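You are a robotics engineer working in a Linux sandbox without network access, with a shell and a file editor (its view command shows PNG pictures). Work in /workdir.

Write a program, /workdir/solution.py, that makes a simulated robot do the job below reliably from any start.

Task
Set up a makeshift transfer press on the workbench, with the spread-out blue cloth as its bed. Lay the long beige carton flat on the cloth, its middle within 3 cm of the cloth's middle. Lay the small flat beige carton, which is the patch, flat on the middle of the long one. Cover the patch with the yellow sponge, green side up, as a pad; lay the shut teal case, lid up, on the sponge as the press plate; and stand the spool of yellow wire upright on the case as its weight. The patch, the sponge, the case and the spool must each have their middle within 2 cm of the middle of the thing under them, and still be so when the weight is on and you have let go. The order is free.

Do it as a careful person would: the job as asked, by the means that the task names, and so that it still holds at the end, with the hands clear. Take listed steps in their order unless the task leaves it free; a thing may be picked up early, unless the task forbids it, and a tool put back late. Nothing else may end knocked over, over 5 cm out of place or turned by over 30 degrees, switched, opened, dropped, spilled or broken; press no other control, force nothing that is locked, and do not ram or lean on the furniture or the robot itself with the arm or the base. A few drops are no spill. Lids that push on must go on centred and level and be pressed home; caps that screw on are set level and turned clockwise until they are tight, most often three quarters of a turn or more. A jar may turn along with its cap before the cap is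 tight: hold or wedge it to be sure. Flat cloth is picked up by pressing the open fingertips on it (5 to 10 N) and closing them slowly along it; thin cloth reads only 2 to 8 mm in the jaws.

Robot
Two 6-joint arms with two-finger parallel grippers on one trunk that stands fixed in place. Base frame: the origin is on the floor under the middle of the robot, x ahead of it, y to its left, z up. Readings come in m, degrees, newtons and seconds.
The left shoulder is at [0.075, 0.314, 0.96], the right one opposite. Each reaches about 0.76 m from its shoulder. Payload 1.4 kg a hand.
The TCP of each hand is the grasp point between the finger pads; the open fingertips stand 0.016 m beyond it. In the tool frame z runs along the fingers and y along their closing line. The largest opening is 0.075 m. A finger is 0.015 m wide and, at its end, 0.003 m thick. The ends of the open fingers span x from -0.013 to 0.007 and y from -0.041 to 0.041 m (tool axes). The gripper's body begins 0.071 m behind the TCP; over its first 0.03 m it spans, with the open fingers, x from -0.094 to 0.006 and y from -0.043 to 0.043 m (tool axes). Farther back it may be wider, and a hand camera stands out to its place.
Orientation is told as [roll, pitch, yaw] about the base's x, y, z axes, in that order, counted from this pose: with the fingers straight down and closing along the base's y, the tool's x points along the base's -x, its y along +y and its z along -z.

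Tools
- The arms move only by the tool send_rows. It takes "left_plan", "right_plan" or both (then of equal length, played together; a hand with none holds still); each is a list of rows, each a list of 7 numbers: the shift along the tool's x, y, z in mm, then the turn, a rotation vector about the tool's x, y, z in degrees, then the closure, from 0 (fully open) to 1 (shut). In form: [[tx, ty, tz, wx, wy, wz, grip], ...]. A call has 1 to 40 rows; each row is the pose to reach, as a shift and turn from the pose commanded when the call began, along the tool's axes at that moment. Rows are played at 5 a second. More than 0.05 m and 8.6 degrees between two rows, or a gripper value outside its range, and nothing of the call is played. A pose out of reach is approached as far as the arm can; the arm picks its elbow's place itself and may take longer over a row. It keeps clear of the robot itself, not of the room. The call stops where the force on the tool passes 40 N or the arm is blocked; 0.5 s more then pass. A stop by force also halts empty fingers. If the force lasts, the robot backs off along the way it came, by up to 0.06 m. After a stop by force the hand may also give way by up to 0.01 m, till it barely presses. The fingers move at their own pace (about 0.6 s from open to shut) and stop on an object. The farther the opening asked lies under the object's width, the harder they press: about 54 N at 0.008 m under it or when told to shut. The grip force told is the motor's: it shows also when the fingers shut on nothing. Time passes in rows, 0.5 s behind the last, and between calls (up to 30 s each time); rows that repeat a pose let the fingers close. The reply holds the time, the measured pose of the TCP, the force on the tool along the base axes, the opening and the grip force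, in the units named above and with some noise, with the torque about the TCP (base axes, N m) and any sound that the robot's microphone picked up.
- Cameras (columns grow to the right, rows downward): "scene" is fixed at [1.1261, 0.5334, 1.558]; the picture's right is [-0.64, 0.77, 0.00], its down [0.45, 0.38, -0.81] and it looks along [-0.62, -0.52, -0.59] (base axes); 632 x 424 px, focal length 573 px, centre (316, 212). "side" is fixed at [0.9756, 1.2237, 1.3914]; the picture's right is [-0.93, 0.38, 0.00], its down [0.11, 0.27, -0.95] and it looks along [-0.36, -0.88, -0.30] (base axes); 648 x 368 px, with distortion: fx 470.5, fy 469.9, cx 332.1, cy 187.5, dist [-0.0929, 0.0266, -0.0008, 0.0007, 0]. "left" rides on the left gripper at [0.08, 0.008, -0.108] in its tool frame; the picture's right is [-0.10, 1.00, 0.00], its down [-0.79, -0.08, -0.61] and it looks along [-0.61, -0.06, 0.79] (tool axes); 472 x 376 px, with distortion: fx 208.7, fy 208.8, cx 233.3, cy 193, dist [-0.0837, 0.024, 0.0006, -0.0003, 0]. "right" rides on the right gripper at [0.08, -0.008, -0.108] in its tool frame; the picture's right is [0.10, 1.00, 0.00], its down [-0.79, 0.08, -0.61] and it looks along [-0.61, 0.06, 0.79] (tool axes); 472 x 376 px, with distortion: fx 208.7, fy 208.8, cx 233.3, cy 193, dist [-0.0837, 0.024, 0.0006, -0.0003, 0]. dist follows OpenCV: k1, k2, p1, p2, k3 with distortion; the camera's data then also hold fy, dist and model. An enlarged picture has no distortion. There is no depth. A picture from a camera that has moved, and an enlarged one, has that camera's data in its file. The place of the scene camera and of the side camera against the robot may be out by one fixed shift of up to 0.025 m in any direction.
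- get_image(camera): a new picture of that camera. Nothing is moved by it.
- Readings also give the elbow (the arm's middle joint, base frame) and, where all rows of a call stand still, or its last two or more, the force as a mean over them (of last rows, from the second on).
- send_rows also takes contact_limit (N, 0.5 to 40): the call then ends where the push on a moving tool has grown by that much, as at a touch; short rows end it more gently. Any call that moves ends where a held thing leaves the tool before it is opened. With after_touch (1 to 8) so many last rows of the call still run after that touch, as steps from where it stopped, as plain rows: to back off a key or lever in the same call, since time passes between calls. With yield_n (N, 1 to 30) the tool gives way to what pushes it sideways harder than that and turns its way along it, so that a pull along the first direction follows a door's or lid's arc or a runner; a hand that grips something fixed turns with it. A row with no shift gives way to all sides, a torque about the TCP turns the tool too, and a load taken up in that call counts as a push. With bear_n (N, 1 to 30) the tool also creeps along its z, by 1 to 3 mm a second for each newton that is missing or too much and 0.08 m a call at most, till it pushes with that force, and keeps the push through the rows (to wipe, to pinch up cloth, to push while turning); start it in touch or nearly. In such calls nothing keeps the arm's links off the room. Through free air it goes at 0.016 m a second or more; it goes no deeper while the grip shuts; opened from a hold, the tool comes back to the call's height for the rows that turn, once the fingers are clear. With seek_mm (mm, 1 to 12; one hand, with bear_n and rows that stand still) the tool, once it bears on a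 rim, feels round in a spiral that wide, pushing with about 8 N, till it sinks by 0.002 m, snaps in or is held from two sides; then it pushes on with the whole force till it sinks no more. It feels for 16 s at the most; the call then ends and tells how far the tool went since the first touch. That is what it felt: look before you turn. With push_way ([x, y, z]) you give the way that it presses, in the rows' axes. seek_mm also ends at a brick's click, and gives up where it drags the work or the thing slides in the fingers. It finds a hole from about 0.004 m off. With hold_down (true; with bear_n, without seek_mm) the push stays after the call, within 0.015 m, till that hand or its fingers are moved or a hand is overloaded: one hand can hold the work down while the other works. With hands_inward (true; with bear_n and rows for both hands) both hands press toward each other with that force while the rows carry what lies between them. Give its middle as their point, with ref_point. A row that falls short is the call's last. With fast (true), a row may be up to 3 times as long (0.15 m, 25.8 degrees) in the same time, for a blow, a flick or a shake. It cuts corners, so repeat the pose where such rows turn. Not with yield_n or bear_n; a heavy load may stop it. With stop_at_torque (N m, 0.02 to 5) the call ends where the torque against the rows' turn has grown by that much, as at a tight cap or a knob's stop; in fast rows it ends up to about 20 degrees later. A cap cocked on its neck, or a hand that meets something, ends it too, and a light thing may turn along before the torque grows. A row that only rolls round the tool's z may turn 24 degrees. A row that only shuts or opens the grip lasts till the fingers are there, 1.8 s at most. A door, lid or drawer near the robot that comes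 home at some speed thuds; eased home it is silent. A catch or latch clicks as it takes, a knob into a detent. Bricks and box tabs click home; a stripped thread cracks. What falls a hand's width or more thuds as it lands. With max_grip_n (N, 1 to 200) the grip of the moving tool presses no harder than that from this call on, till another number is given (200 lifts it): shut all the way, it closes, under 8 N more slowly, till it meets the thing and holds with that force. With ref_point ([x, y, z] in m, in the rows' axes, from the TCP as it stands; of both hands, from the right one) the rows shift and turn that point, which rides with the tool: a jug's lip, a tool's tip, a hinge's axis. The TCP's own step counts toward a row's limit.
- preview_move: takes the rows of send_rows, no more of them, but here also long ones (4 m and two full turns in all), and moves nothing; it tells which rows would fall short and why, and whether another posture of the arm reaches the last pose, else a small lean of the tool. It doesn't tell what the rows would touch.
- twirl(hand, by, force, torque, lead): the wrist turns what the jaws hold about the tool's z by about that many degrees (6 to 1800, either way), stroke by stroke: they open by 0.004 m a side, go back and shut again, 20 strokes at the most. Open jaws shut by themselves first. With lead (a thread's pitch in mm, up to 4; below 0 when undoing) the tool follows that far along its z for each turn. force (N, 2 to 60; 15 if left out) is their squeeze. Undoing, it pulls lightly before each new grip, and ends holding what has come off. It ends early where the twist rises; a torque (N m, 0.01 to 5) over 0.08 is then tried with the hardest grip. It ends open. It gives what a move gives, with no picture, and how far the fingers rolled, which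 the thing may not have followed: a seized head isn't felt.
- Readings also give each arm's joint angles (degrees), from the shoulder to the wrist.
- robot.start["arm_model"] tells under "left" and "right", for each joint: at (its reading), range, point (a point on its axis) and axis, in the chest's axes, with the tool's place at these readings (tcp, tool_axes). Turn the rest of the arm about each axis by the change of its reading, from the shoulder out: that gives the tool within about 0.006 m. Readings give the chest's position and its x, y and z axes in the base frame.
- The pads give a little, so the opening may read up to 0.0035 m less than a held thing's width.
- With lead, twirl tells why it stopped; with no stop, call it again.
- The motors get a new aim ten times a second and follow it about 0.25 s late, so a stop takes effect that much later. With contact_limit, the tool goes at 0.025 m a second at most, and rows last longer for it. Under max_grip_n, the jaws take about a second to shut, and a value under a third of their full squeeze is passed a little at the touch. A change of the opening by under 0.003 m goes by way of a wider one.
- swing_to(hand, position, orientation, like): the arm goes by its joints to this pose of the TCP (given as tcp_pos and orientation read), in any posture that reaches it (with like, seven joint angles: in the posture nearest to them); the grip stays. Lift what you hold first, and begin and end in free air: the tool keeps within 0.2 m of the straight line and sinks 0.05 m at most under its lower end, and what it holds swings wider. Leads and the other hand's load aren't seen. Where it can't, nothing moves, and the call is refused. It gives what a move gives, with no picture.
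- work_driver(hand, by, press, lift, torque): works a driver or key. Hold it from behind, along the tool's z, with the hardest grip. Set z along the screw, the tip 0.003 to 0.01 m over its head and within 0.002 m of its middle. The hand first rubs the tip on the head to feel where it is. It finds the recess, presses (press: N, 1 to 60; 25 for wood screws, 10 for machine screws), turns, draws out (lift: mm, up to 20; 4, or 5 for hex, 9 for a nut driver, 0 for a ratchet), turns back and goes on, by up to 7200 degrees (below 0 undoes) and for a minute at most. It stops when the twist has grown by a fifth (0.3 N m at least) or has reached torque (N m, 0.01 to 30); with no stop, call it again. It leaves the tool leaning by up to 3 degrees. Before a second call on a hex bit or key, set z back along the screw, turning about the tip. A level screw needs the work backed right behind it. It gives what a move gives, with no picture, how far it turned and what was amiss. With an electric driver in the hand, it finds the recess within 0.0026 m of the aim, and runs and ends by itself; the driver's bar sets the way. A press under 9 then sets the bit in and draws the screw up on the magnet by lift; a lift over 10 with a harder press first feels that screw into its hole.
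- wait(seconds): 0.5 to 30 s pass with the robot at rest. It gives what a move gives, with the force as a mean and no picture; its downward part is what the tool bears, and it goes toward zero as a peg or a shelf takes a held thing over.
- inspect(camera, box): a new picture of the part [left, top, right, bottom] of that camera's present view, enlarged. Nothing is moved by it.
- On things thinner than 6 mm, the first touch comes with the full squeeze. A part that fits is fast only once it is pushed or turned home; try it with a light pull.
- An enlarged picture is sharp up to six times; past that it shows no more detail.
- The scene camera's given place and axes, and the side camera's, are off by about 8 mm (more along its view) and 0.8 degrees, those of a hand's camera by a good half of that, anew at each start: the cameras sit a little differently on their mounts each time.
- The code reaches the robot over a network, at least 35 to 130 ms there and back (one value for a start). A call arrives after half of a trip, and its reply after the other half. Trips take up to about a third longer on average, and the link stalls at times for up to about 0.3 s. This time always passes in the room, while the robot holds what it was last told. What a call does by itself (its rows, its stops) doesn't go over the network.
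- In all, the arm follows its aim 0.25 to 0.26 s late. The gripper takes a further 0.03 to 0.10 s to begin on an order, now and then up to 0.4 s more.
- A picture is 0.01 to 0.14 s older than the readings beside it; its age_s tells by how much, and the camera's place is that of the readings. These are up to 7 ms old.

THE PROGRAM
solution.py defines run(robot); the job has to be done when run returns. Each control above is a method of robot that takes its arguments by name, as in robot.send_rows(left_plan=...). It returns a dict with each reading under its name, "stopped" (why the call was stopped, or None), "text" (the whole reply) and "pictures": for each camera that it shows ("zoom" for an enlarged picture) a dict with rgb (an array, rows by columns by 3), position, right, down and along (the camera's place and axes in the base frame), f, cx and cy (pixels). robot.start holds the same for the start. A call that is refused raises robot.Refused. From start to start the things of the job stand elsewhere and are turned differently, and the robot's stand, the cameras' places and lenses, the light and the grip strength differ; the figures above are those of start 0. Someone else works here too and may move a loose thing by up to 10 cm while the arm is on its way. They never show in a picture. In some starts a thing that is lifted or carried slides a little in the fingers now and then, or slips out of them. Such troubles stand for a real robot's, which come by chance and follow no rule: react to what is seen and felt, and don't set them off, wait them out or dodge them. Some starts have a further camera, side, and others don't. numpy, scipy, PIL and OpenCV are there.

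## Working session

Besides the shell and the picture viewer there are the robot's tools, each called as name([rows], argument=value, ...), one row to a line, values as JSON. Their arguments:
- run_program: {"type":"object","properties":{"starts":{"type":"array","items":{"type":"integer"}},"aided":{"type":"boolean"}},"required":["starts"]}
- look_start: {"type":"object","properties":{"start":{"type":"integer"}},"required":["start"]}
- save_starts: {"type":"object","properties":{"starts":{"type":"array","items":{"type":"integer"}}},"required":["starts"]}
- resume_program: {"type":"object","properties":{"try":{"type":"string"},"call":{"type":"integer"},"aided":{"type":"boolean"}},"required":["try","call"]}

Start 0 reads:
clock: 0.0
left_tcp_pos: [0.2967, 0.5646, 0.8878]
left_orientation: [0.9, 0.0, 0.1]
left_contact_force: [0.6, -0.8, 0.1]
left_torque: [-0.01, -0.01, 0.01]
left_finger_gap: 0.0751
left_grip_force: 0.0
left_joint angles: [-43.0, 27.1, 0.0, 92.1, 60.2, 90.7, -43.0]
left_elbow: [0.1607, 0.3934, 1.1947]
right_tcp_pos: [0.3974, -0.2975, 0.8842]
right_orientation: [0.3, -0.1, 0.6]
right_contact_force: [-0.6, 0.2, 0.2]
right_torque: [-0.01, 0.0, 0.01]
right_finger_gap: 0.0751
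right_grip_force: 0.0
right_joint angles: [0.3, 26.8, 0.0, 93.3, 59.8, 89.7, -0.3]
right_elbow: [0.1965, -0.2979, 1.1971]
chest position: [0.0001, 0.0, 0.96]
chest axes: [[1.0, 0.0, 0.0], [0.0, 1.0, 0.0], [0.0, 0.0, 1.0]]
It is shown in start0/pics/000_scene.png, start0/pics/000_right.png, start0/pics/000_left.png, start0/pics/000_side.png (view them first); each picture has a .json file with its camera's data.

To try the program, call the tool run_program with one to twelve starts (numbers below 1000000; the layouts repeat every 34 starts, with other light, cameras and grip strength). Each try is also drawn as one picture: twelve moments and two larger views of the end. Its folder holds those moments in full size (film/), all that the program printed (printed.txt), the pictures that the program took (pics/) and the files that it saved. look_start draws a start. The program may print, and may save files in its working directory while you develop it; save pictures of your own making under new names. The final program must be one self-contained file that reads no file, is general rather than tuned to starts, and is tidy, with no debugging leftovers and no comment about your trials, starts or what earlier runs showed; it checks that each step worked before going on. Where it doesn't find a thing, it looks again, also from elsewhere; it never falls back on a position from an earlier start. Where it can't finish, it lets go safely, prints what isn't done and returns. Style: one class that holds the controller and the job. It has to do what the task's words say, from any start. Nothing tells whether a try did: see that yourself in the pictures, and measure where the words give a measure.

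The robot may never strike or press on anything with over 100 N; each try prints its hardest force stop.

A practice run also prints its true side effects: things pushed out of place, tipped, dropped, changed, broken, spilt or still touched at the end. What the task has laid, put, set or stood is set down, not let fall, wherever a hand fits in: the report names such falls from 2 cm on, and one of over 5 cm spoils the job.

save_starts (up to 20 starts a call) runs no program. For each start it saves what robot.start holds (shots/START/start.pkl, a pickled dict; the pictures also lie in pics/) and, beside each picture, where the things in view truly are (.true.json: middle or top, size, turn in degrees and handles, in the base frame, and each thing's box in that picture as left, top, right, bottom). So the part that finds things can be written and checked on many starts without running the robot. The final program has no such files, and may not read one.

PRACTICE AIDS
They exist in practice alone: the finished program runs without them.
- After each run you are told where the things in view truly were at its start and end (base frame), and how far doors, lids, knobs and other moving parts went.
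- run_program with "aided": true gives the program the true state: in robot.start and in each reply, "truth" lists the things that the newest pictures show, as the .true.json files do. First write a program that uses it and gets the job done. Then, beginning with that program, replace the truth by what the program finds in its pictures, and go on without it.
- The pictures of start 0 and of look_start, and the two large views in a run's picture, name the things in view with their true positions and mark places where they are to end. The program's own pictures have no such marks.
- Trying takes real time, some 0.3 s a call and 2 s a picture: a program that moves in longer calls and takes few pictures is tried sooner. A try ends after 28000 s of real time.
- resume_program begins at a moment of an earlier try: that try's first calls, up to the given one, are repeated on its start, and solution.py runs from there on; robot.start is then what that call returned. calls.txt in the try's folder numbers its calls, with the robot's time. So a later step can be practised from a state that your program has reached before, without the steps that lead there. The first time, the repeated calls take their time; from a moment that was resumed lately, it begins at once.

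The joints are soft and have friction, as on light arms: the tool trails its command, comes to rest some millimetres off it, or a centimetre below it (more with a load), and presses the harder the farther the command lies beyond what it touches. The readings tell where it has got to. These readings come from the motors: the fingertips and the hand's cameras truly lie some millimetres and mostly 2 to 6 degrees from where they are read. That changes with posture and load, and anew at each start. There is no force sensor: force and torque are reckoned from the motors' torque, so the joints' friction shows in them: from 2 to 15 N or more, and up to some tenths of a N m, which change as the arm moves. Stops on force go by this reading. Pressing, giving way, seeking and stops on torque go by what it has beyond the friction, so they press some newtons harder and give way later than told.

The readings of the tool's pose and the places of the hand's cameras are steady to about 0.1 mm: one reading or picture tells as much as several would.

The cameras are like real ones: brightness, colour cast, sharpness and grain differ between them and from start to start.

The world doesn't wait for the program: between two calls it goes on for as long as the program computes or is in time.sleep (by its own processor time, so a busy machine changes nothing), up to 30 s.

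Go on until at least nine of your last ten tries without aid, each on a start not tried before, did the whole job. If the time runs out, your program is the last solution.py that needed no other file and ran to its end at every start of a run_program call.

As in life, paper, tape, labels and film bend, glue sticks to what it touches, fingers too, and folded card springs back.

```bash
cd /workdir; ls -laR . | head -50; cat start0/pics/*.json; nproc; python3 -V; pip list 2>/dev/null | head -50
```

```text
.:
total 16
drwxr-xr-x  4 agent agent 4096 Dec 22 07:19 .
drwxr-xr-x 22 root  root  4096 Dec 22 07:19 ..
drwxr-xr-x  2 agent agent 4096 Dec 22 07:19 pics
drwxr-xr-x  3 agent agent 4096 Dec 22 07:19 start0

./pics:
total 8
drwxr-xr-x 2 agent agent 4096 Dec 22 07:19 .
drwxr-xr-x 4 agent agent 4096 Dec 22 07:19 ..

./start0:
total 12
drwxr-xr-x 3 agent agent 4096 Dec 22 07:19 .
drwxr-xr-x 4 agent agent 4096 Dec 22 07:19 ..
drwxr-xr-x 2 agent agent 4096 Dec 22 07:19 pics

./start0/pics:
total 1036
drwxr-xr-x 2 agent agent   4096 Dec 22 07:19 .
drwxr-xr-x 3 agent agent   4096 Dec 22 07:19 ..
-rw-r--r-- 1 agent agent    276 Jan  1  1970 000_left.json
-rw-r--r-- 1 agent agent 219489 Jan  1  1970 000_left.png
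-rw-r--r-- 1 agent agent    277 Jan  1  1970 000_right.json
-rw-r--r-- 1 agent agent 194960 Jan  1  1970 000_right.png
-rw-r--r-- 1 agent agent    197 Jan  1  1970 000_scene.json
-rw-r--r-- 1 agent agent 341252 Jan  1  1970 000_scene.png
-rw-r--r-- 1 agent agent    275 Jan  1  1970 000_side.json
-rw-r--r-- 1 agent agent 273733 Jan  1  1970 000_side.png
{"position": [0.217, 0.5712, 0.9958], "right": [0.0961, 0.9952, 0.0157], "down": [0.7883, -0.0857, 0.6094], "along": [0.6078, -0.0462, -0.7927], "f": 208.7, "cx": 233.3, "cy": 193.0, "fy": 208.8, "dist": [-0.0837, 0.024, 0.0006, -0.0003, 0], "model": "radial", "age_s": 0.039}{"position": [0.3166, -0.3068, 0.9935], "right": [-0.1078, 0.9942, 0.0061], "down": [0.7865, 0.0815, 0.6123], "along": [0.6083, 0.0708, -0.7906], "f": 208.7, "cx": 233.3, "cy": 193.0, "fy": 208.8, "dist": [-0.0837, 0.024, 0.0006, -0.0003, 0], "model": "radial", "age_s": 0.045}{"position": [1.1261, 0.5334, 1.558], "right": [-0.6427, 0.7662, 0.0], "down": [0.4532, 0.3802, -0.8063], "along": [-0.6177, -0.5182, -0.5916], "f": 573.4, "cx": 316.0, "cy": 212.0, "age_s": 0.055}{"position": [0.9756, 1.2237, 1.3914], "right": [-0.9256, 0.3784, 0.0], "down": [0.1123, 0.2746, -0.955], "along": [-0.3614, -0.884, -0.2967], "f": 470.5, "cx": 332.1, "cy": 187.5, "fy": 469.9, "dist": [-0.0929, 0.0266, -0.0008, 0.0007, 0], "model": "radial", "age_s": 0.043}2
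Python 3.13.15
```

View /workdir/start0/pics/000_scene.png

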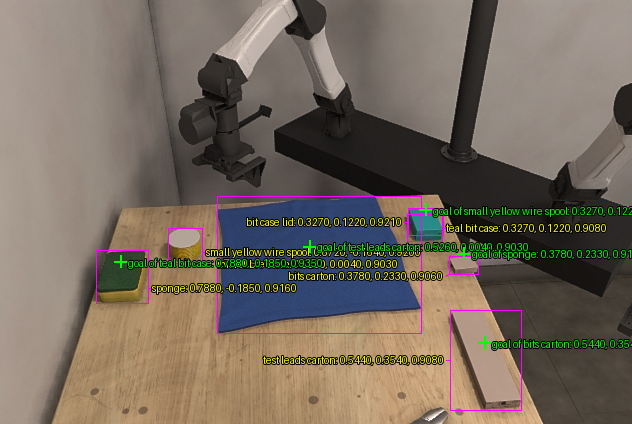

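View /workdir/start0/pics/000_right.png

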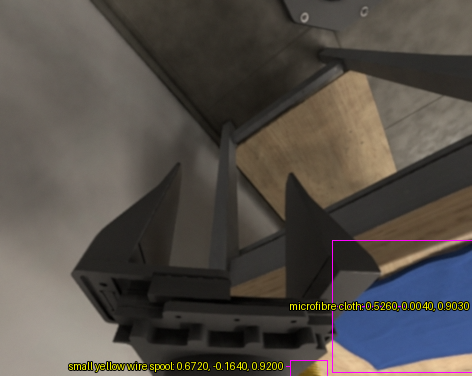

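View /workdir/start0/pics/000_left.png

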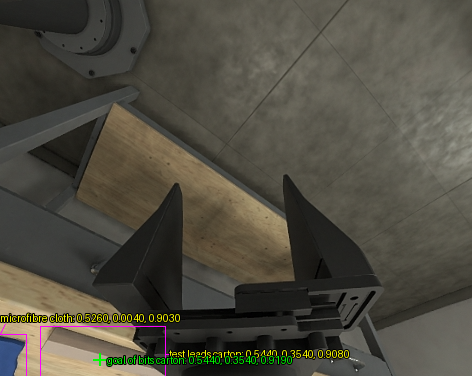

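View /workdir/start0/pics/000_side.png

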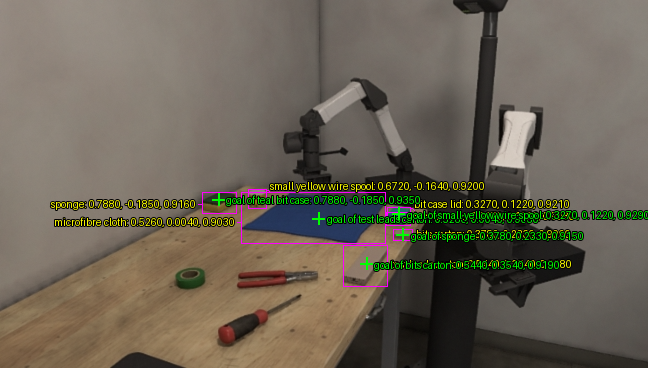

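save_starts(starts=[0,1,2,3,4,5,6,7,8,9,10,11,12,13,14,15,16,17,18,19])

```text
shots/0: start.pkl, pics/000_scene.true.json, pics/000_right.true.json, pics/000_left.true.json, pics/000_side.true.json
shots/1: start.pkl, pics/000_scene.true.json, pics/000_right.true.json, pics/000_left.true.json, pics/000_side.true.json
shots/2: start.pkl, pics/000_scene.true.json, pics/000_right.true.json, pics/000_left.true.json, pics/000_side.true.json
shots/3: start.pkl, pics/000_scene.true.json, pics/000_right.true.json, pics/000_left.true.json, pics/000_side.true.json
shots/4: start.pkl, pics/000_scene.true.json, pics/000_right.true.json, pics/000_left.true.json, pics/000_side.true.json
shots/5: start.pkl, pics/000_scene.true.json, pics/000_right.true.json, pics/000_left.true.json, pics/000_side.true.json
shots/6: start.pkl, pics/000_scene.true.json, pics/000_right.true.json, pics/000_left.true.json, pics/000_side.true.json
shots/7: start.pkl, pics/000_scene.true.json, pics/000_right.true.json, pics/000_left.true.json, pics/000_side.true.json
shots/8: start.pkl, pics/000_scene.true.json, pics/000_right.true.json, pics/000_left.true.json, pics/000_side.true.json
shots/9: start.pkl, pics/000_scene.true.json, pics/000_right.true.json, pics/000_left.true.json, pics/000_side.true.json
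shots/10: start.pkl, pics/000_scene.true.json, pics/000_right.true.json, pics/000_left.true.json, pics/000_side.true.json
shots/11: start.pkl, pics/000_scene.true.json, pics/000_right.true.json, pics/000_left.true.json, pics/000_side.true.json
shots/12: start.pkl, pics/000_scene.true.json, pics/000_right.true.json, pics/000_left.true.json, pics/000_side.true.json
shots/13: start.pkl, pics/000_scene.true.json, pics/000_right.true.json, pics/000_left.true.json, pics/000_side.true.json
shots/14: start.pkl, pics/000_scene.true.json, pics/000_right.true.json, pics/000_left.true.json, pics/000_side.true.json
shots/15: start.pkl, pics/000_scene.true.json, pics/000_right.true.json, pics/000_left.true.json, pics/000_side.true.json
shots/16: start.pkl, pics/000_scene.true.json, pics/000_right.true.json, pics/000_left.true.json, pics/000_side.true.json
shots/17: start.pkl, pics/000_scene.true.json, pics/000_right.true.json, pics/000_left.true.json, pics/000_side.true.json
shots/18: start.pkl, pics/000_scene.true.json, pics/000_right.true.json, pics/000_left.true.json, pics/000_side.true.json
shots/19: start.pkl, pics/000_scene.true.json, pics/000_right.true.json, pics/000_left.true.json, pics/000_side.true.json
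```

```bash
cd /workdir; ls shots shots/0 shots/0/pics; cat shots/0/pics/000_scene.true.json; echo; python3 -c "
import pickle,pprint
d=pickle.load(open('shots/0/start.pkl','rb'))
for k,v in d.items():
    if k=='pictures':
        for c,p in v.items(): print(c,{a:(b if a!='rgb' else b.shape) for a,b in p.items()})
    else: print(k, ':', v)
"; python3 -c "
import numpy, scipy, PIL, cv2; print(numpy.__version__, scipy.__version__, PIL.__version__, cv2.__version__)"; free -g
```

```text
shots:
0
1
10
11
12
13
14
15
16
17
18
19
2
3
4
5
6
7
8
9

shots/0:
pics
start.pkl

shots/0/pics:
000_left.json
000_left.png
000_left.true.json
000_right.json
000_right.png
000_right.true.json
000_scene.json
000_scene.png
000_scene.true.json
000_side.json
000_side.png
000_side.true.json
{"time_s": 0.0, "things": [{"name": "test leads carton", "centre": [0.544, 0.354, 0.908], "size": [0.049, 0.168, 0.016], "yaw": 135.0, "tilt": 0, "foot_top_z": [0.9, 0.916], "box": [450, 310, 521, 410]}, {"name": "microfibre cloth", "centre": [0.526, 0.004, 0.903], "corners": [[0.301, -0.011, 0.903], [0.547, -0.22, 0.905], [0.762, 0.021, 0.903], [0.515, 0.231, 0.904]], "top_z": 0.906, "own_corners": [[0.762, 0.021, 0.903], [0.515, 0.231, 0.904], [0.301, -0.011, 0.903], [0.547, -0.22, 0.905]], "lies_open": 1.0, "box": [217, 196, 421, 333]}, {"name": "bits carton", "centre": [0.378, 0.233, 0.906], "size": [0.03, 0.042, 0.012], "yaw": 50.0, "tilt": 0, "foot_top_z": [0.9, 0.912], "box": [449, 256, 478, 274]}, {"name": "sponge", "centre": [0.788, -0.185, 0.916], "corners": [[0.735, -0.196, 0.929], [0.777, -0.238, 0.903], [0.841, -0.175, 0.903], [0.798, -0.132, 0.903]], "top_z": 0.932, "box": [96, 250, 148, 303]}, {"name": "teal bit case", "centre": [0.327, 0.122, 0.908], "size": [0.05, 0.07, 0.016], "yaw": 135.0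, "tilt": 0, "foot_top_z": [0.9, 0.916], "box": [407, 214, 442, 241]}, {"name": "small yellow wire spool", "centre": [0.672, -0.164, 0.92], "size": [0.056, 0.056, 0.04], "yaw": -128.0, "tilt": 0, "foot_top_z": [0.9, 0.94], "box": [168, 228, 202, 265]}, {"name": "bit case lid", "centre": [0.327, 0.122, 0.921], "size": [0.05, 0.07, 0.01], "yaw": 135.0, "tilt": 0, "foot_top_z": [0.916, 0.926], "box": [408, 208, 443, 235]}]}
stopped : None
text : clock: 0.0
left_tcp_pos: [0.2967, 0.5646, 0.8878]
left_orientation: [0.9, 0.0, 0.1]
left_contact_force: [0.6, -0.8, 0.1]
left_torque: [-0.01, -0.01, 0.01]
left_finger_gap: 0.0751
left_grip_force: 0.0
left_joint angles: [-43.0, 27.1, 0.0, 92.1, 60.2, 90.7, -43.0]
left_elbow: [0.1607, 0.3934, 1.1947]
right_tcp_pos: [0.3974, -0.2975, 0.8842]
right_orientation: [0.3, -0.1, 0.6]
right_contact_force: [-0.6, 0.2, 0.2]
right_torque: [-0.01, 0.0, 0.01]
right_finger_gap: 0.0751
right_grip_force: 0.0
right_joint angles: [0.3, 26.8, 0.0, 93.3, 59.8, 89.7, -0.3]
right_elbow: [0.1965, -0.2979, 1.1971]
chest position: [0.0001, 0.0, 0.96]
chest axes: [[1.0, 0.0, 0.0], [0.0, 1.0, 0.0], [0.0, 0.0, 1.0]]
clock : 0.0
left_tcp_pos : [0.2967, 0.5646, 0.8878]
left_orientation : [0.9, 0.0, 0.1]
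left_contact_force : [0.6, -0.8, 0.1]
left_torque : [-0.01, -0.01, 0.01]
left_finger_gap : 0.0751
left_grip_force : 0.0
left_joint angles : [-43.0, 27.1, 0.0, 92.1, 60.2, 90.7, -43.0]
left_elbow : [0.1607, 0.3934, 1.1947]
right_tcp_pos : [0.3974, -0.2975, 0.8842]
right_orientation : [0.3, -0.1, 0.6]
right_contact_force : [-0.6, 0.2, 0.2]
right_torque : [-0.01, 0.0, 0.01]
right_finger_gap : 0.0751
right_grip_force : 0.0
right_joint angles : [0.3, 26.8, 0.0, 93.3, 59.8, 89.7, -0.3]
right_elbow : [0.1965, -0.2979, 1.1971]
chest position : [0.0001, 0.0, 0.96]
chest axes : [[1.0, 0.0, 0.0], [0.0, 1.0, 0.0], [0.0, 0.0, 1.0]]
scene {'position': array([1.1261, 0.5334, 1.558 ]), 'right': array([-0.6427,  0.7662,  0.    ]), 'down': array([ 0.4532,  0.3802, -0.8063]), 'along': array([-0.6177, -0.5182, -0.5916]), 'f': 573.4, 'cx': 316.0, 'cy': 212.0, 'age_s': 0.055, 'rgb': (424, 632, 3)}
right {'position': array([ 0.3166, -0.3068,  0.9935]), 'right': array([-0.1078,  0.9942,  0.0061]), 'down': array([0.7865, 0.0815, 0.6123]), 'along': array([ 0.6083,  0.0708, -0.7906]), 'f': 208.7, 'cx': 233.3, 'cy': 193.0, 'fy': 208.8, 'dist': array([-0.0837,  0.024 ,  0.0006, -0.0003,  0.    ]), 'model': 'radial', 'age_s': 0.045, 'rgb': (376, 472, 3)}
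left {'position': array([0.217 , 0.5712, 0.9958]), 'right': array([0.0961, 0.9952, 0.0157]), 'down': array([ 0.7883, -0.0857,  0.6094]), 'along': array([ 0.6078, -0.0462, -0.7927]), 'f': 208.7, 'cx': 233.3, 'cy': 193.0, 'fy': 208.8, 'dist': array([-0.0837,  0.024 ,  0.0006, -0.0003,  0.    ]), 'model': 'radial', 'age_s': 0.039, 'rgb': (376, 472, 3)}
side {'position': array([0.9756, 1.2237, 1.3914]), 'right': array([-0.9256,  0.3784,  0.    ]), 'down': array([ 0.1123,  0.2746, -0.955 ]), 'along': array([-0.3614, -0.884 , -0.2967]), 'f': 470.5, 'cx': 332.1, 'cy': 187.5, 'fy': 469.9, 'dist': array([-0.0929,  0.0266, -0.0008,  0.0007,  0.    ]), 'model': 'radial', 'age_s': 0.043, 'rgb': (368, 648, 3)}
arm_model : {'left': {'at': [-43.04, 27.06, 0.0, 92.12, 60.23, 90.66, -42.98], 'range': [[-148.0, 173.0], [-88.0, 118.0], [0.0, 0.0], [2.0, 175.0], [-88.0, 88.0], [2.0, 178.0], [-118.0, 118.0]], 'point': [[0.06, 0.3, -0.0409], [0.0746, 0.3136, 0.0], [0.0746, 0.3136, 0.0], [0.1624, 0.3956, 0.2351], [0.3401, 0.5616, 0.168], [0.3695, 0.5891, 0.0944], [0.3406, 0.5627, 0.0587]], 'axis': [[0.0, 0.0, -1.0], [-0.6825, 0.7308, 0.0], [0.0, 0.0, 0.0], [-0.6825, 0.7308, 0.0], [-0.6825, 0.7308, 0.0], [0.7308, 0.6825, 0.0102], [0.0004, -0.0153, 0.9999]], 'slides': [False, False, False, False, False, False, False], 'tcp': [0.2966, 0.5646, -0.0723], 'tool_axes': [[-1.0, -0.0011, 0.0004], [-0.0011, 0.9999, 0.0153], [-0.0004, 0.0153, -0.9999]]}, 'right': {'at': [0.29, 26.82, 0.0, 93.28, 59.84, 89.67, -0.3], 'range': [[-148.0, 173.0], [-88.0, 118.0], [0.0, 0.0], [2.0, 175.0], [-88.0, 88.0], [2.0, 178.0], [-118.0, 118.0]], 'point': [[0.06, -0.3, -0.0409], [0.08, -0.2999, 0.0], [0.08, -0.2999, 0.0], [0.1991, -0.2993, 0.2356], [0.4412, -0.2981, 0.1646], [0.4807, -0.2979, 0.0907], [0.4413, -0.2979, 0.0553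]], 'axis': [[0.0, 0.0, 1.0], [-0.005, 1.0, 0.0], [0.0, 0.0, 0.0], [-0.005, 1.0, 0.0], [-0.005, 1.0, 0.0], [-1.0, -0.005, -0.001], [0.001, 0.0057, -1.0]], 'slides': [False, False, False, False, False, False, False], 'tcp': [0.3974, -0.2976, -0.0757], 'tool_axes': [[-0.9999, -0.0102, -0.0011], [-0.0102, 0.9999, 0.0057], [0.001, 0.0057, -1.0]]}}
2.3.5 1.16.1 12.3.0 4.12.0
               total        used        free      shared  buff/cache   available
Mem:               3           0           3           0           0           3
Swap:              0           0           0
```

save_starts(starts=[20,21,22,23,24,25,26,27,28,29,30,31,32,33,34,35,36,37,38,39])

```text
shots/20: start.pkl, pics/000_scene.true.json, pics/000_right.true.json, pics/000_left.true.json, pics/000_side.true.json
shots/21: start.pkl, pics/000_scene.true.json, pics/000_right.true.json, pics/000_left.true.json, pics/000_side.true.json
shots/22: start.pkl, pics/000_scene.true.json, pics/000_right.true.json, pics/000_left.true.json, pics/000_side.true.json
shots/23: start.pkl, pics/000_scene.true.json, pics/000_right.true.json, pics/000_left.true.json, pics/000_side.true.json
shots/24: start.pkl, pics/000_scene.true.json, pics/000_right.true.json, pics/000_left.true.json, pics/000_side.true.json
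shots/25: start.pkl, pics/000_scene.true.json, pics/000_right.true.json, pics/000_left.true.json, pics/000_side.true.json
shots/26: start.pkl, pics/000_scene.true.json, pics/000_right.true.json, pics/000_left.true.json, pics/000_side.true.json
shots/27: start.pkl, pics/000_scene.true.json, pics/000_right.true.json, pics/000_left.true.json, pics/000_side.true.json
shots/28: start.pkl, pics/000_scene.true.json, pics/000_right.true.json, pics/000_left.true.json, pics/000_side.true.json
shots/29: start.pkl, pics/000_scene.true.json, pics/000_right.true.json, pics/000_left.true.json, pics/000_side.true.json
shots/30: start.pkl, pics/000_scene.true.json, pics/000_right.true.json, pics/000_left.true.json, pics/000_side.true.json
shots/31: start.pkl, pics/000_scene.true.json, pics/000_right.true.json, pics/000_left.true.json, pics/000_side.true.json
shots/32: start.pkl, pics/000_scene.true.json, pics/000_right.true.json, pics/000_left.true.json, pics/000_side.true.json
shots/33: start.pkl, pics/000_scene.true.json, pics/000_right.true.json, pics/000_left.true.json, pics/000_side.true.json
shots/34: start.pkl, pics/000_scene.true.json, pics/000_right.true.json, pics/000_left.true.json, pics/000_side.true.json
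shots/35: start.pkl, pics/000_scene.true.json, pics/000_right.true.json, pics/000_left.true.json, pics/000_side.true.json
shots/36: start.pkl, pics/000_scene.true.json, pics/000_right.true.json, pics/000_left.true.json, pics/000_side.true.json
shots/37: start.pkl, pics/000_scene.true.json, pics/000_right.true.json, pics/000_left.true.json, pics/000_side.true.json
shots/38: start.pkl, pics/000_scene.true.json, pics/000_right.true.json, pics/000_left.true.json, pics/000_side.true.json
shots/39: start.pkl, pics/000_scene.true.json, pics/000_right.true.json, pics/000_left.true.json, pics/000_side.true.json
```

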